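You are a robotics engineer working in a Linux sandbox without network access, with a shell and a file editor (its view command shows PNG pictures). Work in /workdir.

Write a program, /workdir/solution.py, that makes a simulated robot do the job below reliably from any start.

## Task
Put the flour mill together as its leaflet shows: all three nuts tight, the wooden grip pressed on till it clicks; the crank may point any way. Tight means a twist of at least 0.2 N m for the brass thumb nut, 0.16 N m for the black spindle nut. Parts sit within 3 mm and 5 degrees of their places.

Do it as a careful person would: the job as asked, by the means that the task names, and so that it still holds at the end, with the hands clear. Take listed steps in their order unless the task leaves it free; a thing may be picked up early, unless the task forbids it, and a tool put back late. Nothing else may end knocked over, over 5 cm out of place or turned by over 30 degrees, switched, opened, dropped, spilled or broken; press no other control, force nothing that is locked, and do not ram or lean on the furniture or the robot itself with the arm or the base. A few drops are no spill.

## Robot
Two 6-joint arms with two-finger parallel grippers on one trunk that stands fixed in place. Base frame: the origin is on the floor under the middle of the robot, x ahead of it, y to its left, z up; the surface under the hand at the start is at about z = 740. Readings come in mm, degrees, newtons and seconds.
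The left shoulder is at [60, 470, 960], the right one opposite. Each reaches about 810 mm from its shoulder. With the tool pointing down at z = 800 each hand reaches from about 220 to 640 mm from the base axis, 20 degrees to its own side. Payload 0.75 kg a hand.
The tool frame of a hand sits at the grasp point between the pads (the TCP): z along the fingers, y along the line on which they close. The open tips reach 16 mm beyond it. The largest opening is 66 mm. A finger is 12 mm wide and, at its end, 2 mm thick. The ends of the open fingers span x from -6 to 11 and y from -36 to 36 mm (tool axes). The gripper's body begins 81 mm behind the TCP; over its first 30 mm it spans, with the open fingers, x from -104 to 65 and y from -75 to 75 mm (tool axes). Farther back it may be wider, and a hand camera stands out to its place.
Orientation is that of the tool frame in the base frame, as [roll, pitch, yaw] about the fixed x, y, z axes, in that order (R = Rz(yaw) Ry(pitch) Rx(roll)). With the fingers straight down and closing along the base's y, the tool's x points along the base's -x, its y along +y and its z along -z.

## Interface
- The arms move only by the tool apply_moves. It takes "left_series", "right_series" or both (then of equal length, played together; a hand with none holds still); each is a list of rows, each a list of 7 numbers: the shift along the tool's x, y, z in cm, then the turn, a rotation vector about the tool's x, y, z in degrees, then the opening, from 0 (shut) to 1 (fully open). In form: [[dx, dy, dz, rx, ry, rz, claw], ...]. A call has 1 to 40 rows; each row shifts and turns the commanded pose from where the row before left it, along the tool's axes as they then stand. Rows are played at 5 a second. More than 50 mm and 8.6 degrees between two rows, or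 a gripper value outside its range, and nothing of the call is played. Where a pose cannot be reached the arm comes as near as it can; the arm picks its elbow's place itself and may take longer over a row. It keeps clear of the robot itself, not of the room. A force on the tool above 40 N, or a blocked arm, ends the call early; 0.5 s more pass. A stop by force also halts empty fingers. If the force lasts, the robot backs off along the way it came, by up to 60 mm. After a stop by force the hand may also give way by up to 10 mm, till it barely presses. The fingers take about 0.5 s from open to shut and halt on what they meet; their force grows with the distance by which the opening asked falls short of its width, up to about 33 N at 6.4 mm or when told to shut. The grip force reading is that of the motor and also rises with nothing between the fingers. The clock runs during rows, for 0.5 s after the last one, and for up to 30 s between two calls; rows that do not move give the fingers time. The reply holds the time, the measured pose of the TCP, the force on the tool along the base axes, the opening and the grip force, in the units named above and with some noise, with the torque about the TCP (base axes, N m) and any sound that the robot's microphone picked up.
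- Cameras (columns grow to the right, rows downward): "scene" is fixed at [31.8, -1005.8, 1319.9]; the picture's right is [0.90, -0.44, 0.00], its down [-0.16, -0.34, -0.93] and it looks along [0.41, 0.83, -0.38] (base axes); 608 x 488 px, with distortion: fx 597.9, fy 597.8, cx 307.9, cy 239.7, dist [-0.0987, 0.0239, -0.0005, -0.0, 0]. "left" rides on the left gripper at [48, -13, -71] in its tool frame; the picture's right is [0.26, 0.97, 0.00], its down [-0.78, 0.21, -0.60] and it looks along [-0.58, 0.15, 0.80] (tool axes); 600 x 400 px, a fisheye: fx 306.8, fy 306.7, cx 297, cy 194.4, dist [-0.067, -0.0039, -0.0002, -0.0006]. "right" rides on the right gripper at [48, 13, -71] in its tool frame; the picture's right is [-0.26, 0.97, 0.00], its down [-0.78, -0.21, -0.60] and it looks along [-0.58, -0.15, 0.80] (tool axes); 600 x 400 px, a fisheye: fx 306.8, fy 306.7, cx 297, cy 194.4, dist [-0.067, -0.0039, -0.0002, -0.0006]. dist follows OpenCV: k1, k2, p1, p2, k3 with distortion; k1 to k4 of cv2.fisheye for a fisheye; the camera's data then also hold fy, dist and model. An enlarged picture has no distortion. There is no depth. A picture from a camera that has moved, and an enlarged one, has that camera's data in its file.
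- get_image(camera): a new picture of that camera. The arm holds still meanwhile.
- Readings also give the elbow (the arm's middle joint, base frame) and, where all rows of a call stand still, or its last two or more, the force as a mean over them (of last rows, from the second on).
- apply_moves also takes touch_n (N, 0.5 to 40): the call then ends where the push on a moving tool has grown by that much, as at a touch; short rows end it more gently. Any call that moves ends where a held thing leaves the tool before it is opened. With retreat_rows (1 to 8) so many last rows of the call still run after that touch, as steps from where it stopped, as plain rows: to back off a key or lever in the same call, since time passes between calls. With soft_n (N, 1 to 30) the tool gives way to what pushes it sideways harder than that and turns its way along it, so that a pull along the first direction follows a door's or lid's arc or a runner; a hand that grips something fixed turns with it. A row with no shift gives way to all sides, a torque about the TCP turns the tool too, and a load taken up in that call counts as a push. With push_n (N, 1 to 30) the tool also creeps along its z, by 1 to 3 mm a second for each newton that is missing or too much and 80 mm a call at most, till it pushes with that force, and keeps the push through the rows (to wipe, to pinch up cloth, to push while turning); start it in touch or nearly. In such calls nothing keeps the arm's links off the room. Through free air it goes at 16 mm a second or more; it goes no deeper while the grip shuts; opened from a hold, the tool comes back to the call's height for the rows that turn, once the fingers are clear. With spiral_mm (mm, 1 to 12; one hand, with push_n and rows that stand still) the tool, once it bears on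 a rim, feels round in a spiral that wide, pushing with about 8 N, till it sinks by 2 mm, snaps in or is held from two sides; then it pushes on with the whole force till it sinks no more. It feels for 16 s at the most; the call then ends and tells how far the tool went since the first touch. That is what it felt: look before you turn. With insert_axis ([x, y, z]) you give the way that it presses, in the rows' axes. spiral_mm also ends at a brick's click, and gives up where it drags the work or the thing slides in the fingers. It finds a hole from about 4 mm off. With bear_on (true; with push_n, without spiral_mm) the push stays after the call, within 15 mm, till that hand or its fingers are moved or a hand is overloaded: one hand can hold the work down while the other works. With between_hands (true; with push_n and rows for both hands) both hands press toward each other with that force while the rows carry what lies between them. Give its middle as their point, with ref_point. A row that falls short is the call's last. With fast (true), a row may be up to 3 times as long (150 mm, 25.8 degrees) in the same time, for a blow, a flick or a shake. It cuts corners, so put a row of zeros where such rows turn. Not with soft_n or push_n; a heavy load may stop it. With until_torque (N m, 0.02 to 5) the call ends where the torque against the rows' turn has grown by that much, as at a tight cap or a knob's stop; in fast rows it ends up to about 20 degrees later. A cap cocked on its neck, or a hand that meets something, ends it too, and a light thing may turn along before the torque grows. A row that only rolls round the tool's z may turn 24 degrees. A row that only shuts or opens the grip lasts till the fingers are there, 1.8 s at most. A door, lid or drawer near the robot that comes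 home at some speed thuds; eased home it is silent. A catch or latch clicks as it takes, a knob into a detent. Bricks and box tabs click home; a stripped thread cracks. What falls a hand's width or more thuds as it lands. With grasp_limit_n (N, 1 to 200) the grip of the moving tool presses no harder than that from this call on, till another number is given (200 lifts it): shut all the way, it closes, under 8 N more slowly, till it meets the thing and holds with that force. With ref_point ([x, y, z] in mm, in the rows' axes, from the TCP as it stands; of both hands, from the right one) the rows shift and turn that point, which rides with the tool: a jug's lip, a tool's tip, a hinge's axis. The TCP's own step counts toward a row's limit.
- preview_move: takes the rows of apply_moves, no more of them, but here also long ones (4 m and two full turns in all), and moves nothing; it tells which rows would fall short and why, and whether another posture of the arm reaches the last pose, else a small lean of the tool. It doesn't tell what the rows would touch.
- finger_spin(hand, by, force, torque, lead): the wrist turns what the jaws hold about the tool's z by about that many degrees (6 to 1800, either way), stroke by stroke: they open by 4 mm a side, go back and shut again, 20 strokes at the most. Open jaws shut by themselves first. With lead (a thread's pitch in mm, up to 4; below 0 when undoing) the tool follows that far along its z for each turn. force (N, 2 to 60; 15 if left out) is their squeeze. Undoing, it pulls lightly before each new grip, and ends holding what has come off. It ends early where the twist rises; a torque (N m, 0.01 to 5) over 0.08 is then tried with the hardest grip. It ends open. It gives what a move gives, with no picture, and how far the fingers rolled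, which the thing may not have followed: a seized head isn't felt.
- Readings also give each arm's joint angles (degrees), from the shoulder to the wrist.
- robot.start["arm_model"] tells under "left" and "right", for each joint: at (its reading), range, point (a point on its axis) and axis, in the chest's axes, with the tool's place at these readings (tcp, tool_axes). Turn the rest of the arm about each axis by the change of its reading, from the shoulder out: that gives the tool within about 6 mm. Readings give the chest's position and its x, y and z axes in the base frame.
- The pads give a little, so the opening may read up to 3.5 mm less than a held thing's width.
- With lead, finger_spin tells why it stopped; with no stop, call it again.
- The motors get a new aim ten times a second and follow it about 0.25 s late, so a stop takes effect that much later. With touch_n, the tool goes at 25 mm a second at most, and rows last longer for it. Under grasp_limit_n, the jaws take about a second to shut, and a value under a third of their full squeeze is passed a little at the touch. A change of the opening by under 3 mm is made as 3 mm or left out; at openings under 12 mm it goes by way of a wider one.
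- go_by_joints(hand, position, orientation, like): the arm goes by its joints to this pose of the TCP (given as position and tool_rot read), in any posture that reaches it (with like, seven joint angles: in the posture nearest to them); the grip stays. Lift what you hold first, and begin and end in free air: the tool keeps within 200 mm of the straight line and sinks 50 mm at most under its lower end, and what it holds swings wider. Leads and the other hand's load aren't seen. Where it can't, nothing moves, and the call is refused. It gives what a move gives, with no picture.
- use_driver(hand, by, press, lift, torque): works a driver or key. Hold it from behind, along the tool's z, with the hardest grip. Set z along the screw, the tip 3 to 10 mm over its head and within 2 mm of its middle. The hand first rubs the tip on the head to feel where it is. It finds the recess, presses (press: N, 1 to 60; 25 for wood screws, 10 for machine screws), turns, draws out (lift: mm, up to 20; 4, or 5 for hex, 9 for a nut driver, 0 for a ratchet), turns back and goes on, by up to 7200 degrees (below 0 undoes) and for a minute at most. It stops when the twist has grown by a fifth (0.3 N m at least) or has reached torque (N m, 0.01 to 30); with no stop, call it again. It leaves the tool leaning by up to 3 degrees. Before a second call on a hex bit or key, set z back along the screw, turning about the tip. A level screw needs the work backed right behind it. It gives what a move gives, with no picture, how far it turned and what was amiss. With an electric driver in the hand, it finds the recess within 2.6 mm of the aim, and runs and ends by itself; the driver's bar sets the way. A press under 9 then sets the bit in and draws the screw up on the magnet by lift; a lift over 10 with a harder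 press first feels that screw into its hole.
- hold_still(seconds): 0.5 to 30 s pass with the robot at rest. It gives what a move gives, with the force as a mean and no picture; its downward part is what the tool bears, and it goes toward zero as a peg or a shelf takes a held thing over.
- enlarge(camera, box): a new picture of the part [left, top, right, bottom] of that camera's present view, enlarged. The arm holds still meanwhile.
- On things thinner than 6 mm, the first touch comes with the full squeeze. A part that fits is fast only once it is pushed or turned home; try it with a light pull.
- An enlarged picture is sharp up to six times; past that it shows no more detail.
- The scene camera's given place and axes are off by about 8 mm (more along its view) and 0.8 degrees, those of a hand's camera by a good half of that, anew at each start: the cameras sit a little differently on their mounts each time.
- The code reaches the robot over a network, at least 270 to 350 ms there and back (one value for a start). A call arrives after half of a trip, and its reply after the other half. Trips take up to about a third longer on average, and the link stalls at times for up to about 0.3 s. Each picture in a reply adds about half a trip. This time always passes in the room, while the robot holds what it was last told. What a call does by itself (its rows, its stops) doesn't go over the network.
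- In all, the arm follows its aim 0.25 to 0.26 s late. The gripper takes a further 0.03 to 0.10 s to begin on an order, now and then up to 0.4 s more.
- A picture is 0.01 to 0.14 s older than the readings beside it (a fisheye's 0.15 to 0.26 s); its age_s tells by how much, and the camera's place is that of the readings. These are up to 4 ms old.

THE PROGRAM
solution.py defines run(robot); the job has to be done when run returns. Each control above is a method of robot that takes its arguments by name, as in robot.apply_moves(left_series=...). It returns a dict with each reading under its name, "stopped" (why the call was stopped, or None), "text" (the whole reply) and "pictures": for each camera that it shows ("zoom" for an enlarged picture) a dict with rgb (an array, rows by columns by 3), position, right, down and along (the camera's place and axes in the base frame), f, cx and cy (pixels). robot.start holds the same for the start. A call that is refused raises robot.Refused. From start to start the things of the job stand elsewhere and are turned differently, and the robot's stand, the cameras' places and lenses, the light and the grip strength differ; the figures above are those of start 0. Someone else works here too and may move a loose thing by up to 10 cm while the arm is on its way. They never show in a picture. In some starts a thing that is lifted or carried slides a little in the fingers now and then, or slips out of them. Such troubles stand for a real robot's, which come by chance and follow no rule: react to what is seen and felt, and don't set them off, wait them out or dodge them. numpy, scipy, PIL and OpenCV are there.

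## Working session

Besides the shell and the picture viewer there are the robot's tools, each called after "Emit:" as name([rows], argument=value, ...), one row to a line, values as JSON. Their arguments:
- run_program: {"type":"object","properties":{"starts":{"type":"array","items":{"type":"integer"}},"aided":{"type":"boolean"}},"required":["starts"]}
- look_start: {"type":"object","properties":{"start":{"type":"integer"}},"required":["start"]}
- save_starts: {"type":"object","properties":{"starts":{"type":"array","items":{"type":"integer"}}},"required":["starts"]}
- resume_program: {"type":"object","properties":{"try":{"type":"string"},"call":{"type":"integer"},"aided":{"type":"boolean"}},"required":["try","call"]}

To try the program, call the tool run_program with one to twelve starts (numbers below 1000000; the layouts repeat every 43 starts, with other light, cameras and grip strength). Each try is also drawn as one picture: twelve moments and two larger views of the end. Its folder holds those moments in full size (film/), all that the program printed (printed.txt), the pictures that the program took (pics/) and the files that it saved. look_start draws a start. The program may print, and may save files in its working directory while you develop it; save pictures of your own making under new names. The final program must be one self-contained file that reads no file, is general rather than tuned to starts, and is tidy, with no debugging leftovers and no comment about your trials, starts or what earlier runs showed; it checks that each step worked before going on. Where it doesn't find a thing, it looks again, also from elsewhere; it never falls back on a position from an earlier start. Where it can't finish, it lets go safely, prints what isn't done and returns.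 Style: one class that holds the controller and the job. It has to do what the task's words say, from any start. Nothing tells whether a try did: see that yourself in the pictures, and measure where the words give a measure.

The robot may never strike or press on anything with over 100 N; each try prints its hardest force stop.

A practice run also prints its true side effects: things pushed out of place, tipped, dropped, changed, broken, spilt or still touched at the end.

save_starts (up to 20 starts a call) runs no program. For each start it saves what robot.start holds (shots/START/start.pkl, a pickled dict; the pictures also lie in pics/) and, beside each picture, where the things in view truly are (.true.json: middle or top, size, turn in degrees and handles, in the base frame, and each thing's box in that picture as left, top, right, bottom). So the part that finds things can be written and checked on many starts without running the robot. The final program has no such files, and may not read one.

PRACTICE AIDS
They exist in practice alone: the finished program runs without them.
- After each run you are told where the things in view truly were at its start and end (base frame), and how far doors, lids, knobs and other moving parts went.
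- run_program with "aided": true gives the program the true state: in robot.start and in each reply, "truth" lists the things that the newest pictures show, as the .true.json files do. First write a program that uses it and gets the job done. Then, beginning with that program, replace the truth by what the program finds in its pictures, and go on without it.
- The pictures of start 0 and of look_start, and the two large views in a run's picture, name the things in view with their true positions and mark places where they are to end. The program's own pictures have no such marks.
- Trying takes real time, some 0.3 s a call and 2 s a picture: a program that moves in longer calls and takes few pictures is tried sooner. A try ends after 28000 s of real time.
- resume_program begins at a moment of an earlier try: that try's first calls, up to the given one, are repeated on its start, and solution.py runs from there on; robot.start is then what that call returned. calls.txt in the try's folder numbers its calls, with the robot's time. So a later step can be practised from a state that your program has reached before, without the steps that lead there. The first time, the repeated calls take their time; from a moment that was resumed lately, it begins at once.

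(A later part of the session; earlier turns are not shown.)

```bash
cd /workdir && cat src/a_geometry.py src/d_arms.py
```

```text
from functools import lru_cache
from itertools import combinations, product
from types import SimpleNamespace as Record

import cv2
import numpy as np
from scipy.optimize import milp
from scipy.spatial import ConvexHull
from scipy.spatial.transform import Rotation

X, Y, Z = np.eye(3)
inv = np.linalg.inv
norm = np.linalg.norm


# ---------------------------------------------------------------- frames (4 x 4; mm and degrees)

def frame(shift=(0, 0, 0), turn=(0, 0, 0)):
    pose = np.eye(4)
    pose[:3, :3] = cv2.Rodrigues(np.radians(np.array(turn, float)))[0]
    pose[:3, 3] = shift
    return pose


def flat(x, y, z, yaw=0.0):
    return frame((x, y, z), (0, 0, yaw))


def nudge(pose, six):
    """The pose shifted and turned about its own origin, along the axes of its parent."""
    moved = frame(turn=six[3:]) @ pose
    moved[:3, 3] = pose[:3, 3] + six[:3]
    return moved


def nudges(pose, sixes):
    moved = np.tile(pose, (len(sixes), 1, 1))
    moved[:, :3, :3] = Rotation.from_rotvec(sixes[:, 3:], degrees=True).as_matrix() @ pose[:3, :3]
    moved[:, :3, 3] += sixes[:, :3]
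    return moved


def gap(pose, start):
    """The six numbers that nudge start to pose."""
    turn = Rotation.from_matrix(pose[:3, :3] @ start[:3, :3].T).as_rotvec(degrees=True)
    return np.r_[pose[:3, 3] - start[:3, 3], turn]


def carry(pose, points):
    return np.asarray(points, float) @ pose[:3, :3].T + pose[:3, 3]


def heading(pose):
    return np.degrees(np.arctan2(pose[1, 0], pose[0, 0]))


def lean(pose):
    return np.degrees(np.arccos(np.clip(pose[2, 2], -1, 1)))


def bearing(vector):
    return np.degrees(np.arctan2(vector[1], vector[0]))


def pointing(position, yaw, tilt=0.0):
    """A tool pose with the fingers down, tipped forward by tilt; the camera trails and looks toward yaw."""
    return flat(*position, yaw) @ frame(turn=(0, 180 - tilt, 0))


def lever(axes, origin):
    """Takes a nudge along these axes and about this origin to a twist about the base's origin."""
    return np.block([[axes, np.radians(np.cross(origin, axes.T).T)], [np.zeros((3, 3)), axes]])


def wrap(angle, period=360.0):
    return (angle + period / 2) % period - period / 2


# ---------------------------------------------------------------- shapes: edges to match, solids that hide

def shape(*pieces, lines=(), walls=(), solids=()):
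    """Joins pieces; lines are (points, tangents), walls are cone sides that show as silhouettes."""
    return Record(lines=[*lines, *(k for p in pieces for k in p.lines)],
                  walls=[*walls, *(k for p in pieces for k in p.walls)],
                  solids=[*solids, *(k for p in pieces for k in p.solids)])


def path(corners, closed=False):
    corners = np.array(corners, float)
    ends = np.roll(corners, -1, 0) if closed else corners[1:]
    lines = []
    for a, b in zip(corners, ends):
        count = max(int(norm(b - a) / 0.5), 1)
        along = (np.arange(count)[:, None] + 0.5) / count
        lines.append((a + along * (b - a), np.tile((b - a) / norm(b - a), (count, 1))))
    return shape(lines=lines)


def circle(radius, z, at=(0, 0), span=(0, 360)):
    angle = np.radians(np.arange(*span, np.degrees(0.5 / radius)))
    cos, sin = np.cos(angle), np.sin(angle)
    return shape(lines=[(np.c_[at[0] + radius * cos, at[1] + radius * sin, 0 * cos + z], np.c_[-sin, cos, 0 * cos])])


def hull(points):
    corners = np.array(points, float)
    return shape(solids=[Record(corners=corners, planes=np.unique(ConvexHull(corners).equations.round(5), axis=0))])


def level(outline, z):
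    return [(x, y, z) for x, y in outline]


def prism(outline, low, high):
    return shape(path(level(outline, low), True), path(level(outline, high), True),
                 *(path([(x, y, low), (x, y, high)]) for x, y in outline),
                 hull(level(outline, low) + level(outline, high)))


def oblong(x0, x1, y0, y1):
    return [(x0, y0), (x1, y0), (x1, y1), (x0, y1)]


def block(x0, x1, y0, y1, z0, z1):
    return hull(level(oblong(x0, x1, y0, y1), z0) + level(oblong(x0, x1, y0, y1), z1))


def rounded(corners, radii):
    """A convex outline, given anticlockwise, with its corners rounded."""
    corners, points = np.array(corners, float), []
    for before, corner, after, radius in zip(np.roll(corners, 1, 0), corners, np.roll(corners, -1, 0), radii):
        back, on = (before - corner) / norm(before - corner), (after - corner) / norm(after - corner)
        centre = corner + radius * (back + on) / np.sqrt(1 - (back @ on) ** 2)
        first = np.radians(bearing(-back) - 90)
        points += [centre + radius * np.array([np.cos(a), np.sin(a)])
                   for a in np.linspace(first, first + np.arccos(-back @ on), 7)]
    return points


def hexagon(flats):
    return [(flats / 3 ** 0.5 * np.cos(a), flats / 3 ** 0.5 * np.sin(a)) for a in np.arange(6) * np.pi / 3]


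def turned(outer, bore=None, rings=(), at=(0, 0)):
    """A body of revolution from (radius, height) lists; rings are the circles that show as edges."""
    outer = np.array(outer, float)
    bore = np.array(bore or [(0, outer[0, 1]), (0, outer[-1, 1])], float)
    walls = [(*at, *a, *b) for a, b in zip(outer, outer[1:]) if b[1] - a[1] > 3]
    return shape(*(circle(r, z, at) for r, z in rings), walls=walls,
                 solids=[Record(planes=None, at=np.array(at, float), outer=outer, bore=bore)])


def outline(model, eye):
    """Points and tangents of the model's edges and silhouettes, for an eye in the model's frame."""
    lines = list(model.lines)
    for x, y, r0, z0, r1, z1 in model.walls:
        away = np.hypot(eye[0] - x, eye[1] - y)
        cos = (r0 + (r1 - r0) / (z1 - z0) * (eye[2] - z0)) / max(away, 1e-6)
        for side in (-1, 1) if abs(cos) < 1 else ():
            angle = np.arctan2(eye[1] - y, eye[0] - x) + side * np.arccos(cos)
            lines += path([(x + r * np.cos(angle), y + r * np.sin(angle), z) for r, z in ((r0, z0), (r1, z1))]).lines
    return np.vstack([k[0] for k in lines]), np.vstack([k[1] for k in lines])


def hidden(model, points, eye, margin):
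    """Which points the model, grown by margin, hides from the eye (all in the model's frame)."""
    ray = eye - points
    mask = np.zeros(len(points), bool)
    for solid in model.solids:
        planes = solid.planes
        if planes is None:
            (x, y), r = solid.at, solid.outer[:, 0].max()
            planes = np.array([[1, 0, 0, -x - r], [-1, 0, 0, x - r], [0, 1, 0, -y - r], [0, -1, 0, y - r],
                               [0, 0, 1, -solid.outer[-1, 1]], [0, 0, -1, solid.outer[0, 1]]])
        rate = ray @ planes[:, :3].T
        rate[np.abs(rate) < 1e-9] = 1e-9
        cut = (margin - points @ planes[:, :3].T - planes[:, 3]) / rate
        enter = np.where(rate < 0, cut, 0).max(1).clip(0)
        leave = np.where(rate > 0, cut, 1).min(1).clip(None, 1)
        met = np.flatnonzero(enter < leave)
        if solid.planes is None and len(met):
            steps = enter[met, None] + (leave - enter)[met, None] * np.linspace(0, 1, 24)
            probe = points[met, None] + steps[..., None] * ray[met, None]
            radius = norm(probe[..., :2] - solid.at, axis=-1)
            bore = np.interp(probe[..., 2], solid.bore[:, 1], solid.bore[:, 0])
            beyond = radius > np.interp(probe[..., 2], solid.outer[:, 1], solid.outer[:, 0]) + margin
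            met = met[~beyond.all(1) & ~((radius < bore - margin) & (bore > 0)).all(1)]
        mask[met] = True
    return mask


def distance(model, points, hollow=False):
    """A lower bound on how far each point lies outside the model's solids (below 0 inside); bores count if hollow."""
    least = np.full(len(points), np.inf)
    for solid in model.solids:
        if solid.planes is None:
            radius, z = norm(points[:, :2] - solid.at, axis=1), points[:, 2]
            away = np.max([radius - np.interp(z, solid.outer[:, 1], solid.outer[:, 0]),
                           z - solid.outer[-1, 1], solid.outer[0, 1] - z], 0)
            if hollow:
                away = np.maximum(away, 0.5 * (np.interp(z, solid.bore[:, 1], solid.bore[:, 0]) - radius))
        else:
            away = (points @ solid.planes[:, :3].T + solid.planes[:, 3]).max(1)
        least = np.minimum(least, away)
    return least


def skeleton(model):
    """Points a few millimetres apart on the model's edges and sides."""
    return np.vstack([outline(model, 1e4 * eye)[0][::6] for eye in (X, Y)])


# ---------------------------------------------------------------- the arms' kinematics

MOTORS = [0, 1, 3, 4, 5, 6]
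SAG = np.array([0, -1.05, -0.45, 0, 0, 0])          # aim less angle of a joint in the middle of its play
PLAY = np.array([0.1, 0.72, 0.3, 0.12, 0.15, 0.15])  # friction holds a joint this far to either side
REACH = 594                                          # from the shoulder to the wrist
WRIST = 200                                          # from the wrist to the TCP
FLAWS = np.array([1, 1, 1, 2.5, 2.5, 2.5, 4, 4, 3, 1, 2, 10, 10] + [0.6] * 3 + [0.12] * 3)
DRIFT = slice(13, 19)


def reading(reply, hand):
    pose = frame(reply[hand + "_position"])
    pose[:3, :3] = Rotation.from_euler("xyz", reply[hand + "_tool_rot"], degrees=True).as_matrix()
    return pose


def make_arm(start, hand):
    model, chest, tool = start["arm_model"][hand], frame(start["chest position"]), np.eye(4)
    chest[:3, :3] = np.transpose(start["chest axes"])
    tool[:3, :3], tool[:3, 3] = Rotation.from_matrix(np.transpose(model["tool_axes"])).as_matrix(), model["tcp"]
    axes = np.array(model["axis"])[MOTORS] @ chest[:3, :3].T
    pivots, rest = carry(chest, np.array(model["point"])[MOTORS]), np.array(model["at"])[MOTORS]
    return Record(rest=rest, pivots=pivots, axes=axes / norm(axes, axis=1)[:, None], tool=chest @ tool,
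                  shoulder=pivots[1], mount=inv(reading(start, hand)) @ camera_pose(start["pictures"][hand]),
                  joints=rest, read=reading(start, hand), slack=np.zeros(6), strain=np.zeros(6),
                  flaws=np.zeros(len(FLAWS)), opening=66.0, width=66.0, held=None)


def forward(arm, joints):
    """The tool's pose as the motors read it, and how each of the arm's flaws nudges it.

    The flaws are the joints' offsets (so the first six columns are the Jacobian), a shift of the arm's foot,
    the give of four joints under weight, and a drift that stands for the rest.
    """
    pose, pivots, axes = np.eye(4), [], []
    for pivot, axis, angle in zip(arm.pivots, arm.axes, joints - arm.rest):
        pivots.append(carry(pose, pivot))
        axes.append(pose[:3, :3] @ axis)
        turn = frame(turn=axis * angle)
        turn[:3, 3] = pivot - turn[:3, :3] @ pivot
        pose = pose @ turn
    pose, pivots, axes = pose @ arm.tool, np.array(pivots), np.array(axes)
    jacobian = np.vstack([np.radians(np.cross(axes, pose[:3, 3] - pivots)).T, axes.T])
    loads = np.cross(axes, carry(pose, -0.6 * WRIST * Z) - pivots)[:, 2] / 1000
    return pose, np.c_[jacobian, np.eye(6, 3), (jacobian * loads)[:, 1:5], np.eye(6)]


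def inverse(arm, goal, joints, flaws):
    for _ in range(20):
        pose, effects = forward(arm, joints)
        step = np.linalg.lstsq(effects[:, :6], gap(goal, nudge(pose, effects @ flaws)), rcond=1e-3)[0]
        joints = joints + step * min(1, 15 / (abs(step).max() + 1e-9))
        if abs(step).max() < 0.005:
            break
    return joints


def overreach(arm, pose):
    """How far the wrist lies beyond the arm's reach, measured level."""
    offset = carry(pose, -WRIST * Z) - arm.shoulder
    return norm(offset[:2]) - np.sqrt(max(REACH ** 2 - offset[2] ** 2, 0))


def wrist_state(arm, pose):
    """By how many degrees the tool has to tip down to keep clear of a straight wrist, and the wrist's roll."""
    offset = carry(pose, -WRIST * Z) - arm.shoulder
    upper, fore, span = norm(arm.pivots[2] - arm.shoulder), norm(arm.pivots[4] - arm.pivots[2]), norm(offset)
    dip = np.arccos(min((span ** 2 + fore ** 2 - upper ** 2) / (2 * span * fore), 1)) - np.arcsin(offset[2] / span)
    forearm = (flat(0, 0, 0, bearing(offset)) @ frame(turn=(0, np.degrees(dip), 0)))[:3, :3]
    _, aside, up = pose[:3, 2] @ forearm
    hinge = np.cross(forearm[:, 0], pose[:3, 2]) @ pose[:3, :3]
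    return np.degrees(0.24 - 3 * aside ** 2 + up), bearing((hinge[1], hinge[0]))


def outward(arm, pose):
    return bearing(pose[:3, 3] - arm.shoulder)


def facing(pose):
    """The yaw of a tool pose, as pointing takes it."""
    return bearing(pose[:3, 1]) - 90


def viewpoint(arm, target, yaw, tilt, away):
    """The tool pose from which the hand's camera looks straight at a target that far away."""
    pose = pointing((0, 0, 0), yaw, tilt)
    pose[:3, 3] = target - carry(pose @ arm.mount, away * Z)
    return pose


def blend(arm, start, goal, share, position):
    """A tool pose at a position, turned part of the way from start to goal; the wrist rolls the way that it can."""
    yaws = [outward(arm, pose) + wrap(facing(pose) - outward(arm, pose)) for pose in (start, goal)]
    first, last = (flat(0, 0, 0, -yaw) @ pose for pose, yaw in zip((start, goal), yaws))
    pose = flat(0, 0, 0, yaws[0] + share * (yaws[1] - yaws[0])) @ frame(turn=share * gap(last, first)[3:]) @ first
    pose[:3, 3] = position
    return pose


def other(hand):
    return HANDS[hand == "left"]
```

```bash
cd /workdir && cat src/b_shapes.py src/b_parts.py
```

```text
@lru_cache(None)
def fingers(width):
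    """Both fingers in the tool's frame."""
    pieces = []
    for side in (-1, 1):
        def spots(*points):
            return [(x + 2.8, side * (width / 2 + y), z) for x, y, z in points]
        pieces += [path(spots((5, -0.1, 16), (-5, -0.1, 16), (-23.7, 5.1, -34))),
                   path(spots((5, 1.1, 16), (13.2, 22.5, -29))),
                   hull(spots((5, 0.4, 16), (-5, 0.4, 16), (5, 1, 16), (-5, 1, 16), (-36, 9, -68), (-36, 36, -68),
                              (19, 36, -60), (20, 7, -50), (20, 7, -68))),
                   hull(spots((19, 7, -48), (19, 40, -48), (30, 7, -53), (30, 40, -53), (33, 7, -68), (33, 40, -68),
                              (19, 7, -68), (19, 40, -68)))]
    return shape(*pieces)


@lru_cache(None)
def gripper(width):
    """The room that a hand takes up: fingers, rail, camera, motor, housing and wrist."""
    sections = ((-4, 8, 0, 2, 16), (-27, 17, 4, 24, -35), (-33, 27, 6, 28, -50), (-25, 19, 7, 28, -75))
    return shape(*(hull([(x, side * (width / 2 + y), z) for x0, x1, y0, y1, z in sections for x, y in oblong(x0, x1, y0, y1)])
                   for side in (-1, 1)),
                 block(-29, 18, -76, 76, -100, -76), block(-37, 29, -76, 76, -100, -96), block(18, 65, -28, 28, -94, -71),
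                 block(-104, 15, -30, 30, -150, -100), block(-40, 40, -40, 40, -230, -130))


def rod(radius, y, top):
    return turned([(radius, 56), (radius, top - 2), (0.65 * radius, top)], rings=[(0.65 * radius, top), (radius, 56)], at=(0, y))


def nut(radius, collar, shoulder, height, bore):
    return turned([(collar, 0), (collar, shoulder - 0.01), (radius, shoulder), (radius, height - 1), (radius - 0.7, height)],
                  [(bore, 0), (bore, height)], [(radius, shoulder), (radius - 0.4, height - 0.2), (bore, height), (collar, 0), (bore, 0)])


def plate(corners, low, high):
    return shape(path(level(corners, low), True), path(level(corners, high), True),
                 hull(level(corners[::3], low) + level(corners[::3], high)))


MOUTH = path([(-67, -30, 12.3), (-67, -30, 43.2), (-67, 30, 43.2), (-67, 30, 12.3)], True)
SHAPES = {
    "body": shape(
        MOUTH, path(level(oblong(-67, 67, -79, 79), 56), True),
        *(path(level(oblong(-68, 68, -80, 80), z), True) for z in (5, 44.6, 55.2)),
        *(path([(x, y, 12), (x, y, 44)]) for x, y in oblong(-67, 67, -78.3, 78.3)),
        block(-66.8, 66.8, -78, 78, 4, 55.9), block(-68, 68, -80, 80, 45, 55.2),
        rod(4, 0, 190.3), rod(3, 64, 158.6), rod(3, -64, 158.6)),
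    "drawer": shape(
        prism(oblong(-45.3, -38, -34, 34), 0.3, 34.8), block(-68, -45, -7.5, 7.5, 11, 26),
        path(level(oblong(-38, 68, -27.8, 27.8), 28.1)), path(level(oblong(-38, 64.4, -24.2, 24.2), 28.1)),
        path(level(oblong(-38, 68, -27.8, 27.8), 0.3)), *(path([(68, y, 0), (68, y, 28)]) for y in (-27.8, 27.8)),
        block(-38, 68, -27.8, -24.2, 0, 28), block(-38, 68, 24.2, 27.8, 0, 28), block(64.4, 68, -27.8, 27.8, 0, 28),
        block(-38, 68, -27.8, 27.8, 0, 3)),
    "grey stone": turned([(28, 0), (28, 18)], [(4.5, 0), (4.5, 18)], [(28, 0.9), (28, 17.5), (4.5, 16.8)]),
    "bush": turned([(9, 0), (9, 8.3), (8.3, 9)], [(4.5, 0), (4.5, 9)], [(9, 0.7), (9, 8.3), (8.3, 9), (5.5, 9), (4.5, 8)]),
    "shaft": shape(prism(hexagon(20.2), 0, 14), prism(hexagon(13.3), 84, 96),
                   turned([(9, 14), (9, 83.2), (8.2, 84)], rings=[(9, 83.2), (4.4, 96)])),
    "beige stone": shape(turned([(28, 0), (28, 20)], [(11, 0), (11, 20)], [(28, 0.6), (28, 19)]),
                         path(level(hexagon(21.2), 20), True)),
    "casing": turned([(40, 0), (40, 42)], [(29.2, 0), (29.2, 40), (31.4, 42)], [(40, 0.2), (40, 42), (31.4, 42), (29.2, 40)]),
    "hopper": turned([(32, 0), (32, 5), (51, 28), (51, 41)], [(13.4, 0), (13.4, 5), (49.3, 29), (49.3, 41)],
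                     [(51, 41), (49.3, 41), (51, 28), (49.3, 29), (13.4, 5)]),
    "pillar": turned([(9, 0), (9, 81.5), (8.5, 82)], [(3.5, 0), (3.5, 82)], [(9, 0.5), (9, 81.5), (3.5, 81)]),
    "bridge": shape(prism(oblong(-15, 15, -78, 78), 0, 8), circle(9.6, 8), circle(3.6, 8, (0, 64)), circle(3.6, 8, (0, -64))),
    "crank": shape(plate(rounded([(-11.1, -87), (11.1, -87), (14.1, 14), (-14.1, 14)], [10.7, 10.7, 6.7, 6.7]), 0.2, 12),
                   path(level(hexagon(14.2), 12), True), turned([(4, 12), (4, 29), (3, 30)], rings=[(3, 30)], at=(0, -76))),
    "thumb nut": nut(13, 7, 4.5, 14, 3.6),
    "spindle nut": nut(16.7, 9, 4.8, 17, 4.5),
    "grip": turned([(10, 0), (10, 20), (13, 23), (13, 35.5), (9, 38), (3, 40)], rings=[(10, 0.2), (13, 23), (13, 35.5)]),
}


BONES = {kind: skeleton(model) for kind, model in SHAPES.items()}


def part(kind, seat=(0, 0, 0), gates=(), width=0, spot=(0, 0, 0), period=0, on="body", way=Z, **special):
    """How a part is held and where it goes.

    Its shape repeats every period degrees (0: round). The fingers close on width, over spot, whose z is how low they
    go. It comes to its seat on another part from along way, and enters something at each gate's distance from there.
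    Where the fingers have no room it may slide home by itself, from as high as drop. A nut meets its thread that far
    out, and is tight at its torque. A loose part may sag by some degrees. It counts as put on when it is that near,
    and as seen when the share least of its edges shows. Once it has fallen it may lie tipped by any angle of rests.
    """
    usual = dict(tilts=(0, 15, 25, 35, 45), yaws=(0, 180), keyed=period, drop=0, thread=0, torque=0, sag=0, near=2.5, least=0.5,
                 rests=(0,))
    return Record(kind=kind, seat=seat, gates=gates, width=width, spot=spot, period=period, on=on, way=way,
                  **{**usual, **special})


PARTS = {
    "body": part("body", period=360, least=0.6),
    "drawer": part("drawer", (-30, 0, 12), [106], 15, (-61, 0, 10), 360, way=0.017 * Z - X, yaws=[0], tilts=[11]),
    "grey stone": part("grey stone", (0, 0, 56), [134], 56, (0, 0, 4), drop=48, least=0.4, rests=(0, 90)),
    "bush": part("bush", (0, 0, 74), [116], 18, (0, 0, 1.5), drop=48, rests=(0, 90)),
    "shaft": part("shaft", (0, 0, 83), [107], 18, (0, 0, 62), 60, keyed=0, tilts=(25, 35, 45), drop=48, rests=(0, 90)),
    "beige stone": part("beige stone", (0, 0, -9), [105, 23], 56, (0, 0, 6), 60, "shaft", drop=32, rests=(0, 90)),
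    "casing": part("casing", (0, 0, 56), [134, 38], 11, (0, 34, 29), tilts=(45, 50, 55), drop=24, rests=(0, 90, 180)),
    "hopper": part("hopper", (0, 0, 95), [95, 6], 2, (0, 50, 30), tilts=(0, 10, 20)),
    "pillar 1": part("pillar", (0, 64, 56), [102], 18, (0, 0, 68), drop=48, rests=(0, 90)),
    "pillar 2": part("pillar", (0, -64, 56), [102], 18, (0, 0, 68), drop=48, rests=(0, 90)),
    "bridge": part("bridge", (0, 0, 138), [41, 29, 20], 30, (0, 0, -1), 180, yaws=[90]),
    "thumb nut 1": part("thumb nut", (0, 64, 145.5), [13], 26, (0, 0, 4), tilts=[0], thread=6, torque=0.2, rests=(0, 90, 180)),
    "thumb nut 2": part("thumb nut", (0, -64, 145.5), [13], 26, (0, 0, 4), tilts=[0], thread=6, torque=0.2, rests=(0, 90, 180)),
    "crank": part("crank", (0, 0, 84), [12], 25, (0, -24, 2), 360, "shaft", yaws=(90, -90), keyed=60, sag=6),
    "spindle nut": part("spindle nut", (0, 0, 179), [11], 34, (0, 0, 5), tilts=[0], thread=8.2, torque=0.16, rests=(0, 90, 180)),
    "grip": part("grip", (0, -76, 12), [18], 26, (0, 0, 22), on="crank", tilts=(0, 15, 25), near=6, least=0.4, rests=(0, 85)),
}
HANDS = ("left", "right")
TABLE = 740
PAD = np.array([1.0, 0, 9])  # the point of the tool between the pads that takes a part
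TIP = np.array([2.5, 0, 16])  # the middle of the shut fingers' ends
DOCK = (400, 10, 60)         # x, y and heading of the mill that leave room in front of it for the drawer
BENCH = (305, 0, 62)         # x, y and heading at which both hands reach the mill from straight above
ROUNDS = [([(560, 170), (560, 310), (560, -170), (560, -310)], 400),  # spots to overlook, and from how far
          ([(x, side * y) for side in (1, -1) for x, y in ((640, 120), (640, 260), (500, 400), (470, 240), (470, 80))], 330),
          ([(300, side * y) for side in (1, -1) for y in (30, 170, 320)], 380)]


def rise(tilt):
    """How far the pads' point lies over the ends of the fingers when the tool is tilted."""
    return (TIP[2] - PAD[2]) * abs(np.cos(np.radians(tilt))) + 6 * abs(np.sin(np.radians(tilt)))


def resting(kind, tipped):
    """The pose of a shape that rests on the plane z = 0, tipped over by an angle."""
    pose = frame(turn=(0, tipped, 0))
    pose[2, 3] = -carry(pose, BONES[kind])[:, 2].min() * bool(tipped)
    return pose


def overlap(first, second):
    """Whether two things, each with a kind and a pose, would take up the same room."""
    return norm(first.pose[:3, 3] - second.pose[:3, 3]) < 220 and any(
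        distance(SHAPES[a.kind], carry(inv(a.pose) @ b.pose, BONES[b.kind])).min() < -1 for a, b in ((first, second), (second, first)))


def best_choice(guesses, kinds):
    """The guesses with the best scores in all, such that none overlap and no kind comes up more often than in kinds."""
    if not guesses:
        return []
    limits = [([guess.kind == kind for guess in guesses], kinds.count(kind)) for kind in SHAPES]
    limits += [([guess is a or guess is b for guess in guesses], 1) for a, b in combinations(guesses, 2)
               if overlap(a, b) or norm(a.pose[:2, 3] - b.pose[:2, 3]) < 20]
    rows, most = zip(*limits)
    taken = milp([0.3 - guess.score for guess in guesses], integrality=1, bounds=(0, 1),
                 constraints=(np.array(rows, float), 0, most)).x
    return [guess for guess, share in zip(guesses, taken) if share > 0.5]
```

```bash
cd /workdir && cat src/c_pictures.py
```

```text
# ---------------------------------------------------------------- pictures

BLURS = (1.5, 2, 3, 4, 6, 8, 12)
SCATTER = np.vstack([np.zeros(6), np.random.default_rng(0).normal(size=(4000, 6))])


def camera_pose(picture):
    pose = np.eye(4)
    pose[:3, :3] = Rotation.from_matrix(np.c_[picture["right"], picture["down"], picture["along"]]).as_matrix()
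    pose[:3, 3] = picture["position"]
    return pose


def make_view(picture, camera):
    return Record(camera=camera, rgb=np.asarray(picture["rgb"], np.float32), blurred={}, grains={},
                  f=np.array([picture["f"], picture.get("fy", picture["f"])], np.float32),
                  centre=np.array([picture["cx"], picture["cy"]], np.float32),
                  model=picture.get("model"), dist=np.array(picture.get("dist", ()), np.float32))


def project(view, points):
    """Pixels of points given in the camera's frame."""
    x, y, z = points[..., 0], points[..., 1], points[..., 2]
    if view.model == "fisheye":
        off = np.hypot(x, y) + 1e-6
        angle = np.arctan2(off, z)
        scale = angle / off * (1 + angle ** 2 * np.polyval(view.dist[::-1], angle ** 2))
    else:
        scale = 1 / np.maximum(z, 1e-2)
        if view.model:
            square = np.minimum((x * x + y * y) * scale * scale, 1)
            scale = scale * (1 + square * (view.dist[0] + square * view.dist[1]))
    return points[..., :2] * scale[..., None] * view.f + view.centre


def inside(view, pixels, border):
    height, width = view.rgb.shape[:2]
    u, v = pixels[..., 0], pixels[..., 1]
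    within = (u > border) & (v > border) & (u < width - 1 - border) & (v < height - 1 - border)
    if view.model == "fisheye":
        within &= np.hypot(u - view.centre[0], v - view.centre[1]) < 0.95 * view.f[0]
    return within


def read(image, pixels):
    pixels = pixels.astype(np.float32).reshape(len(pixels), -1, 2)
    return cv2.remap(image, pixels, None, cv2.INTER_LINEAR, borderMode=cv2.BORDER_REPLICATE)


def normals(view, pose, points, tangents):
    pixels = project(view, carry(pose, points))
    along = project(view, carry(pose, points + 0.5 * tangents)) - pixels
    step = norm(along, axis=-1)
    return pixels, along[..., ::-1] * [1, -1] / (step[..., None] + 1e-9), step


def visible(view, model, pose, others, spacing=4.0):
    """Edge samples in plain sight; others are (shape, pose, margin), all poses in the camera's frame."""
    points, tangents = outline(model, inv(pose)[:3, 3])
    pixels, _, step = normals(view, pose, points, tangents)
    step = np.where(inside(view, pixels, 4) & (carry(pose, points)[:, 2] > 5), np.minimum(step, spacing), 0)
    keep = np.diff(np.floor(np.cumsum(step) / spacing), prepend=0) > 0
    points, tangents = points[keep], tangents[keep]
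    for other, place, margin in [(model, pose, -0.3), *others]:
        into = inv(place)
        keep = ~hidden(other, carry(into @ pose, points), into[:3, 3], margin)
        points, tangents = points[keep], tangents[keep]
    return points, tangents


def blurred(view, blur):
    if blur not in view.blurred:
        view.blurred[blur] = cv2.GaussianBlur(view.rgb, (0, 0), blur)
    return view.blurred[blur]


def grain(view, blur):
    """Edge directions as (cos, sin) of the double angle, near unit length on any clear edge."""
    if blur not in view.grains:
        image = np.log(blurred(view, blur) + 25)
        dx, dy = (cv2.Sobel(image, -1, *order, scale=blur / 8) for order in ((1, 0), (0, 1)))
        xx, yy, xy = (dx * dx).sum(-1), (dy * dy).sum(-1), (dx * dy).sum(-1)
        view.grains[blur] = np.dstack([xx - yy, 2 * xy]) / (xx + yy + 0.035 ** 2)[..., None]
    return view.grains[blur]


def agreement(view, poses, points, tangents, blur):
    """For each of many poses, how well the picture's edges run along the samples (1 at best)."""
    field, scores = grain(view, blur), []
    points, ahead = points.astype(np.float32), (points + tangents).astype(np.float32)
    for first in range(0, len(poses), 1000):
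        batch = np.asarray(poses[first:first + 1000], np.float32)
        turn, shift = batch[:, :3, :3].transpose(0, 2, 1), batch[:, None, :3, 3]
        pixels = project(view, points @ turn + shift)
        along = project(view, ahead @ turn + shift) - pixels
        seen = read(field, pixels)
        u, v = along[..., 0], along[..., 1]
        score = (seen[..., 0] * (v * v - u * u) - 2 * seen[..., 1] * u * v) / (u * u + v * v + 1e-9)
        scores.append((score * inside(view, pixels, 1)).mean(1))
    return np.concatenate(scores)


def nearest_edges(view, pixels, normal, reach):
    """Offsets along the normals to the likeliest edge within reach, and how clear each is (0 to 1)."""
    blur = max(1, round(reach / 5))
    across = np.arange(-reach - blur, reach + blur + 0.01, blur / 2)
    grid = (pixels[:, None, None] + across[:, None, None] * normal[:, None, None]
            + np.arange(-3, 4, 1.5)[:, None] * (normal[:, ::-1] * [1, -1])[:, None, None])
    profile = read(blurred(view, blur), grid).reshape(len(pixels), len(across), -1, 3).mean(2)
    slope = norm(profile[:, 2:] - profile[:, :-2], axis=-1)
    clear = slope / (slope + 1.5 + 0.02 * profile[:, 1:-1].mean(-1))
    peak = (slope[:, 1:-1] >= slope[:, :-2]) & (slope[:, 1:-1] > slope[:, 2:])
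    worth = peak * clear[:, 1:-1] ** 2 * np.exp(-0.5 * (across[2:-2] / reach * 1.2) ** 2)
    row, best = np.arange(len(pixels)), worth.argmax(1) + 1
    before, top, after = slope[row, best - 1], slope[row, best], slope[row, best + 1]
    between = (0.5 * (before - after) / (before - 2 * top + after - 1e-9)).clip(-1, 1)
    return across[best + 1] + between * blur / 2, np.where(worth.max(1) > 0, clear[row, best], 0)


def slopes(view, pose, points, tangents):
    """The samples' pixels and normals, and how far a nudge of the pose moves each along its normal."""
    pixels, normal, _ = normals(view, pose, points, tangents)
    spots = carry(pose, points)
    pull = np.array([((project(view, spots + 0.1 * axis) - pixels) * normal).sum(-1) for axis in np.eye(3)]).T / 0.1
    return pixels, normal, np.c_[pull, np.radians(np.cross(spots - pose[:3, 3], pull))]


def peaks(scores, places, count, apart):
    """Indices of the best scores whose places lie some way apart."""
    order, found = np.argsort(-scores)[:3000], []
    while len(order) and len(found) < count:
        found.append(order[0])
        order = order[norm(places[order] - places[order[0]], axis=1) > apart]
    return found


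def align(view, model, pose, others, covariance):
    """Fits a shape to the picture's edges, round a pose in the camera's frame whose nudge has this covariance.

    The nudge is basis @ unknowns, where the unknowns had unit variance and now have the covariance given back.
    """
    points, tangents = visible(view, model, pose, others)
    if len(points) < 12:
        return None
    basis = np.linalg.cholesky(covariance + np.diag([0.03] * 3 + [0.01] * 3) ** 2)
    effects = slopes(view, pose, points, tangents)[2] @ basis
    powers, axes = np.linalg.eigh(effects.T @ effects / len(points))
    basis, spans = basis @ axes, np.sqrt(np.maximum(powers, 1e-9))
    few = slice(None, None, len(points) // 100 + 1)
    blurs = [blur for blur in BLURS if np.prod(2 * np.floor(3 * spans / blur + 0.3) + 1) > 2000]
    blurs = BLURS[:len(blurs) + 1][::-1]
    pool = SCATTER * np.minimum(1.3, 3 * spans / blurs[0])
    for blur in (blurs[0], *blurs):
        scores = agreement(view, nudges(pose, pool @ basis.T), points[few], tangents[few], blur) - 0.006 * (pool ** 2).sum(1)
        seeds = pool[peaks(scores, pool * spans, 12, 1.5 * blur)]
        pool = (seeds[:, None] + SCATTER[:120] * np.minimum(0.7, 0.6 * blur / spans)).reshape(-1, 6)
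    fits = [refine(view, model, pose, others, basis, seed, 8) for seed in seeds[:3]]
    best = max(fits, key=merit)
    return max([best] + [refine(view, model, pose, others, basis, best.unknowns, reach) for reach in (8, 24)], key=merit)


def merit(fit):
    return fit.score - 0.006 * fit.unknowns @ fit.unknowns


def refine(view, model, pose, others, basis, unknowns, reach):
    scale = view.f[0] / norm(pose[:3, 3])
    finest, noise = max(2.0, 0.55 * scale), np.hypot(0.5, 0.12 * scale)
    for number, reach in enumerate(np.geomspace(max(reach, 1.5 * finest), finest, 5)):
        placed = nudge(pose, basis @ unknowns)
        if number in (0, 3):
            points, tangents = visible(view, model, placed, others)
        if len(points) < 12:
            return Record(score=0.0, count=0, unknowns=unknowns, basis=basis, covariance=np.eye(6), pose=placed)
        pixels, normal, rows = slopes(view, placed, points, tangents)
        offsets, clear = nearest_edges(view, pixels, normal, reach)
        rows, change = rows @ basis, np.zeros(6)
        for width in np.array([0.7, 0.5, 0.4, 0.4]) * reach:
            weights = (clear / noise / (1 + ((offsets - rows @ change) / width) ** 2)) ** 2 / max(1, len(points) / 80)
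            information = np.eye(6) + rows.T @ (weights[:, None] * rows)
            change = np.linalg.solve(information, rows.T @ (weights * offsets) - unknowns)
        unknowns = unknowns + change
    placed = nudge(pose, basis @ unknowns)
    score = agreement(view, [placed], points, tangents, 1.5 if scale < 4 else 2)[0]
    return Record(score=score, count=len(points), unknowns=unknowns, basis=basis, covariance=inv(information), pose=placed)


def sweep(view, model, rest, period, camera, allowed, others):
    """Likely poses of a shape anywhere in an enlarged picture that allowed(spots) permits, the best first.

    The shape lies as the pose rest has it, but for a level shift and a turn that repeats every period degrees.
    """
    eye, into, level = camera[:3, 3], inv(camera), rest[2, 3]
    height, width = view.rgb.shape[:2]

    def ground(pixels):
        rays = np.c_[(pixels - view.centre) / view.f, np.ones(len(pixels))] @ camera[:3, :3].T
        return eye + rays * ((level - eye[2]) / np.minimum(rays[:, 2], -0.05))[:, None]

    def polished(pose):
        points, tangents = visible(view, model, into @ pose, others, 7)
        share = len(points) / max(len(visible(view, model, into @ pose, [], 7)[0]), 1)
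        if len(points) < 8:
            return 0, pose
        for size in (blur, blur / 2):
            batch = nudges(pose, SCATTER[:150] * [size / scale, size / scale, 2, 0.5, 0.5, 50 * size / radius * bool(period)])
            score = agreement(view, into @ batch, points, tangents, max(size / 2, 1.5))
            pose = batch[score.argmax()]
        return score.max() * share ** 0.3, pose

    middle = ground(np.array([[width / 2, height / 2]]))[0]
    scale = view.f[0] / norm(middle - eye)
    radius = scale * norm(carry(rest, skeleton(model))[:, :2], axis=1).max()
    blur = min(BLURS[1:], key=lambda size: abs(np.log(size * 13 / radius)))
    spots = ground(np.mgrid[0:width:1.3 * blur, 0:height:1.3 * blur].reshape(2, -1).T)
    spots = spots[allowed(spots)]
    poses, scores = [np.zeros((0, 4, 4))], [[]]
    for turn in np.arange(0, period or 1, np.degrees(1.5 * blur / radius)) if len(spots) else ():
        points, tangents = visible(view, model, into @ flat(*middle[:2], 0, bearing(middle - eye) + turn) @ rest, [])
        few = slice(None, None, len(points) // 70 + 1)
        batch = nudges(rest, np.c_[spots[:, :2], 0 * spots, bearing((spots - eye).T) + turn])
        score = agreement(view, into @ batch, points[few], tangents[few], blur)
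        best = np.argsort(-score)[:600 if period < 90 else 100]
        poses.append(batch[best])
        scores.append(score[best])
    poses = np.concatenate(poses)
    places = np.c_[poses[:, :2, 3], poses[:, :2, 1] * (30 if period > 90 else 0)]
    found = [polished(pose) for pose in poses[peaks(np.concatenate(scores), places, 30, 8)]]
    return [pose for score, pose in sorted(found, key=lambda pair: -pair[0]) if score > 0.25]
```

```bash
cd /workdir && cat src/e_core.py
```

```text
class Setback(Exception):
    """A step did not work out."""


class MillAssembler:
    """Keeps a Kalman filter over arms, cameras and parts, and puts the mill together by it."""

    def __init__(self, robot):
        self.robot, self.reply = robot, robot.start
        self.items, self.covariance, self.places = {}, np.zeros((0, 0)), {}
        self.seated, self.fallen, self.done, self.clicked = set(), set(), [], False
        self.arms = {hand: make_arm(robot.start, hand) for hand in HANDS}
        self.lenses = {camera: make_view(picture, camera + " camera") for camera, picture in robot.start["pictures"].items()}
        self.enter("scene camera", None, camera_pose(robot.start["pictures"]["scene"]), [8] * 3 + [0.7] * 3)
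        for hand, arm in self.arms.items():
            self.enter(hand, None, None, FLAWS)
            self.enter(hand + " camera", hand, arm.mount, [4.5] * 3 + [0.4] * 3)
            self.enter(hand + " fingers", hand, np.eye(4), [0.2] * 3 + [0.1] * 3)
        self.note(robot.start)

    # ------------------------------------------------------------ what is where

    def enter(self, name, parent, pose, spread):
        """Starts afresh what is known of an item: its pose on its parent and the deviations of that."""
        if name in self.items:
            slots = self.items[name].slots
        else:
            slots = len(self.covariance) + np.arange(len(spread))
            self.covariance = np.pad(self.covariance, (0, len(spread)))
        self.items[name] = Record(parent=parent, pose=pose, slots=slots, lost=False)
        self.covariance[slots] = self.covariance[:, slots] = 0
        self.loosen(name, spread)

    def loosen(self, name, spread):
        slots = self.items[name].slots
        self.covariance[slots, slots] += np.square(spread)

    def locate(self, name):
        """An item's pose in the base frame, and the twist that each unknown of the filter gives it."""
        item, twist = self.items[name], np.zeros((6, len(self.covariance)))
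        if name in HANDS:
            arm = self.arms[name]
            pose = nudge(arm.read, arm.effects @ arm.flaws)
            twist[:, item.slots] = lever(np.eye(3), pose[:3, 3]) @ arm.effects
            return pose, twist
        parent, twist = self.locate(item.parent) if item.parent else (np.eye(4), twist)
        pose = parent @ item.pose
        twist[:, item.slots] += lever(parent[:3, :3], pose[:3, 3])
        return pose, twist

    def pose(self, name):
        return self.locate(name)[0]

    def lose(self, name):
        """Notes that a part is no longer where it was last seen."""
        self.enter(name, None, self.pose(name), [0] * 6)
        self.items[name].lost = True
        self.seated.discard(name)

    def known(self, name):
        return name is None or name in self.items and not self.items[name].lost and self.known(self.items[name].parent)

    def parts(self):
        return [name for name in PARTS if self.known(name)]

    def model(self, name):
        if name in PARTS:
            return SHAPES[PARTS[name].kind]
        return fingers(round(self.arms[self.items[name].parent].width, 1))

    # ------------------------------------------------------------ seeing

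    def shoot(self, camera, points=None, least=150):
        """A new picture, enlarged round these points of the base frame if any are given."""
        if points is None:
            picture = self.robot.get_image(camera=camera)["pictures"][camera]
        else:
            whole = self.lenses[camera]
            size = np.array(whole.rgb.shape[1::-1])
            pixels = project(whole, carry(inv(self.pose(camera + " camera")), points)).clip(0, size)
            half = np.clip((np.ptp(pixels, axis=0).max() + 30) / 2, least / 2, 160)
            middle = ((pixels.min(0) + pixels.max(0)) / 2).clip(half, size - half)
            box = [int(edge) for edge in (*(middle - half), *(middle + half))]
            picture = self.robot.enlarge(camera=camera, box=box)["pictures"]["zoom"]
        if camera in HANDS:
            self.track(camera, camera_pose(picture) @ inv(self.arms[camera].mount))
        return make_view(picture, camera + " camera")

    def screens(self, view, but):
        """All that may hide something in a view, as (shape, pose in the camera's frame, margin)."""
        into = inv(self.pose(view.camera))
        things = [(self.model(name), into @ self.pose(name), -0.3) for name in self.parts() if name != but]
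        for hand in HANDS:
            if view.camera != hand + " camera":
                things.append((gripper(round(self.arms[hand].width)), into @ self.pose(hand), 1.0))
            elif but != hand + " fingers":
                things.append((self.model(hand + " fingers"), into @ self.pose(hand), 1.0))
        return things

    def fit(self, view, name, jolt=0):
        """Fits an item to a picture as far as the filter, and a jolt, allow; also tells how its unknowns nudge the item."""
        (camera, camera_twist), (pose, twist) = self.locate(view.camera), self.locate(name)
        effects = inv(lever(camera[:3, :3], pose[:3, 3])) @ (twist - camera_twist)
        own = effects[:, self.items[name].slots] * jolt
        return align(view, self.model(name), inv(camera) @ pose, self.screens(view, name),
                     effects @ self.covariance @ effects.T + own @ own.T), effects

    def match(self, view, name, jolt=None):
        """Fits an item to a picture and, if its edges are there, learns from it; tells whether they were.

        A jolt is how far the item may have moved since it was last seen; it counts only if it fits much better.
        """
        (fit, effects), least = self.fit(view, name), PARTS[name].least if name in PARTS else 0.5
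        if not fit or name == "body" and fit.count < 60:
            return False
        if jolt is not None and merit(fit) < 0.75:
            wide = self.fit(view, name, jolt)[0]
            if wide.score >= least and merit(wide) > merit(fit) + 0.06 and wide.count > (400 if name == "body" else 70):
                self.loosen(name, jolt)
                fit = wide
        if fit.score >= least:
            gain = self.covariance @ effects.T @ inv(fit.basis).T
            self.covariance -= gain @ (np.eye(6) - fit.covariance) @ gain.T
            change = gain @ fit.unknowns
            for key, item in self.items.items():
                if key in HANDS:
                    self.arms[key].flaws += change[item.slots]
                else:
                    item.pose = nudge(item.pose, change[item.slots])
        return fit.score >= least

    def jolt(self, name):
        """How far a part may move unseen: a little in the fingers, more on the table, not at all on the mill."""
        parent = self.items[name].parent
        return [7, 1, 7, 4, 12, 4] if parent in HANDS else None if parent else self.on_table(name, self.pose(name), 8, 0.5, 8)

    def on_table(self, name, pose, shift, height, turn):
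        """The deviations of a loose part's pose; one that has fallen may lie askew."""
        tilt = 0.05 + 0.3 * turn * (PARTS[name].kind in self.fallen)
        return [shift, shift, height, tilt, tilt, turn * bool(PARTS[name].period or 30 < lean(pose) < 150)]

    def look(self, camera, name, framed=(), also=(), spots=()):
        """Takes a picture, enlarged round what shows of a part, of the framed ones and round some points.

        Matches all these parts and the ones given also; tells whether the first, which alone may have moved, was seen.
        """
        lens, into = self.lenses[camera], inv(self.pose(camera + " camera"))
        points = [carry(self.pose(key), visible(lens, self.model(key), into @ self.pose(key), self.screens(lens, key), 2)[0])
                  for key in (name, *framed)]
        if not sum(map(len, points)):
            return False
        view = self.shoot(camera, np.vstack([*points, *spots]), 100)
        seen = self.match(view, name, None if self.items[name].parent == other(camera) else self.jolt(name))
        for key in (*framed, *also):
            self.match(view, key)
        return seen

    # ------------------------------------------------------------ moving

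    def track(self, hand, read):
        arm, drift = self.arms[hand], self.items[hand].slots[DRIFT]
        moved = gap(read, arm.read)
        kept = np.exp(-norm(moved[:3]) / 150 - norm(moved[3:]) / 40 - 0.005)
        arm.flaws[DRIFT] *= kept
        self.covariance[drift] *= kept
        self.covariance[:, drift] *= kept
        self.covariance[drift, drift] += (1 - kept ** 2) * FLAWS[DRIFT] ** 2
        arm.read, arm.joints = read, inverse(arm, read, arm.joints, 0 * FLAWS)
        arm.effects = forward(arm, arm.joints)[1]

    def note(self, reply):
        self.reply = reply
        self.clicked |= any(sound in str(reply.get("heard")) for sound in ("snap", "click"))
        for hand, arm in self.arms.items():
            arm.joints, arm.width = np.array(reply[hand + "_joint angles"])[MOTORS], reply[hand + "_width"]
            self.track(hand, reading(reply, hand))

    def play(self, paths, rest=1, contact=False, **options):
        """Leads each hand through its poses, a row each, with the play of the joints taken up beforehand.

        In contact, what an arm falls short by is kept as its strain; the next move in free air lets that go.
        """
        series, plans = {}, {}
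        for hand, poses in paths.items():
            arm = self.arms[hand]
            joints, slack, rows = arm.joints, arm.slack, []
            aim = joints + slack + arm.strain
            for number, pose in enumerate(poses, 1):
                ahead = inverse(arm, pose, joints, arm.flaws)
                joints, slack = ahead, np.clip(slack + 5 * (ahead - joints), -PLAY, PLAY)
                former, aim = aim, joints + slack + arm.strain * (1 if contact else 1 - number / len(poses))
                rows.append(gap(inv(forward(arm, former + SAG)[0]) @ forward(arm, aim + SAG)[0], np.eye(4)))
            series[hand], plans[hand] = np.array(rows), (arm.joints, aim, slack)
        pieces = np.ceil(np.max([np.maximum(norm(rows[:, :3], axis=1) / 48, norm(rows[:, 3:], axis=1) / 8.4)
                                 for rows in series.values()], 0)).astype(int).clip(1)
        series = {hand: np.vstack([np.repeat(rows / pieces[:, None], pieces, 0), np.zeros((rest, 6))]) / [10, 10, 10, 1, 1, 1]
                  for hand, rows in series.items()}
        for first in range(0, pieces.sum() + rest, 40):
            self.note(self.robot.apply_moves(**options, **{
                hand + "_series": [[*row, self.arms[hand].opening / 66] for row in rows[first:first + 40].tolist()]
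                for hand, rows in series.items()}))
            upset = self.reply["stopped"] or "out of reach" in self.reply["text"]
            if upset:
                break
        for hand, (before, aim, slack) in plans.items():
            arm = self.arms[hand]
            lag = 0 * aim if upset else aim - arm.joints
            sliding = (abs(slack) == PLAY) & (abs(arm.joints - before) > 0.3) & (not upset)
            arm.slack = np.where(sliding, slack, lag.clip(-PLAY, PLAY))
            arm.strain = (lag - arm.slack) * contact
            jacobian = arm.effects[:, :6]
            way = jacobian[:3] @ (aim - before)
            overshoot = min(way @ jacobian[:3] @ arm.strain, 0) * way / (way @ way + 1e-9)
            arm.strain -= np.linalg.lstsq(jacobian, np.r_[overshoot, 0, 0, 0], rcond=1e-3)[0]
        return not upset

    def route(self, hand, waypoints, pace):
        """Poses a row apart through the waypoints, easing in and out and kept within reach."""
        arm, corners = self.arms[hand], [self.pose(hand), *waypoints]
        marks = [0]
        for start, goal in zip(corners, waypoints):
            turn = 10 * norm(gap(blend(arm, start, goal, 0.1, 0), start)[3:])
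            marks.append(marks[-1] + max(norm(gap(goal, start)[:3]) / pace, turn / 6.5, 1e-6))
        share, poses = np.linspace(0, 1, int(1.25 * marks[-1]) + 3)[1:], []
        for mark in marks[-1] * (share - np.sin(2 * np.pi * share) / (4 * np.pi) * min(1, 5 / (marks[-1] + 3))):
            leg = min(np.searchsorted(marks, mark), len(waypoints)) - 1
            start, goal, part = corners[leg], corners[leg + 1], (mark - marks[leg]) / (marks[leg + 1] - marks[leg])
            pose = blend(arm, start, goal, part, (start + part * (goal - start))[:3, 3])
            for _ in range(3):
                sideways = flat(0, 0, 0, outward(arm, pose))[:3, 1]
                pose = nudge(pose, np.r_[0, 0, 0, 0.8 * sideways * max(wrist_state(arm, pose)[0] - 3, 0)])
            inward = (arm.shoulder - carry(pose, -WRIST * Z)) * [1, 1, 0]
            pose[:3, 3] += inward / norm(inward) * max(overreach(arm, pose) - 4, 0)
            poses.append(pose)
        return poses

    def move(self, goals, pace=30.0, **options):
        paths = {hand: self.route(hand, waypoints, pace) for hand, waypoints in goals.items()}
        count = max(map(len, paths.values()))
        return self.play({hand: [poses[int(np.ceil((k + 1) * len(poses) / count)) - 1] for k in range(count)]
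                          for hand, poses in paths.items()}, **options)

    def squeeze(self, **openings):
        """Sets the opening of one hand or both, in mm."""
        for hand, opening in openings.items():
            self.arms[hand].opening = float(np.clip(opening, 0, 66))
        self.note(self.robot.apply_moves(**{hand + "_series": [[0] * 6 + [self.arms[hand].opening / 66]] * 2 for hand in openings}))
```

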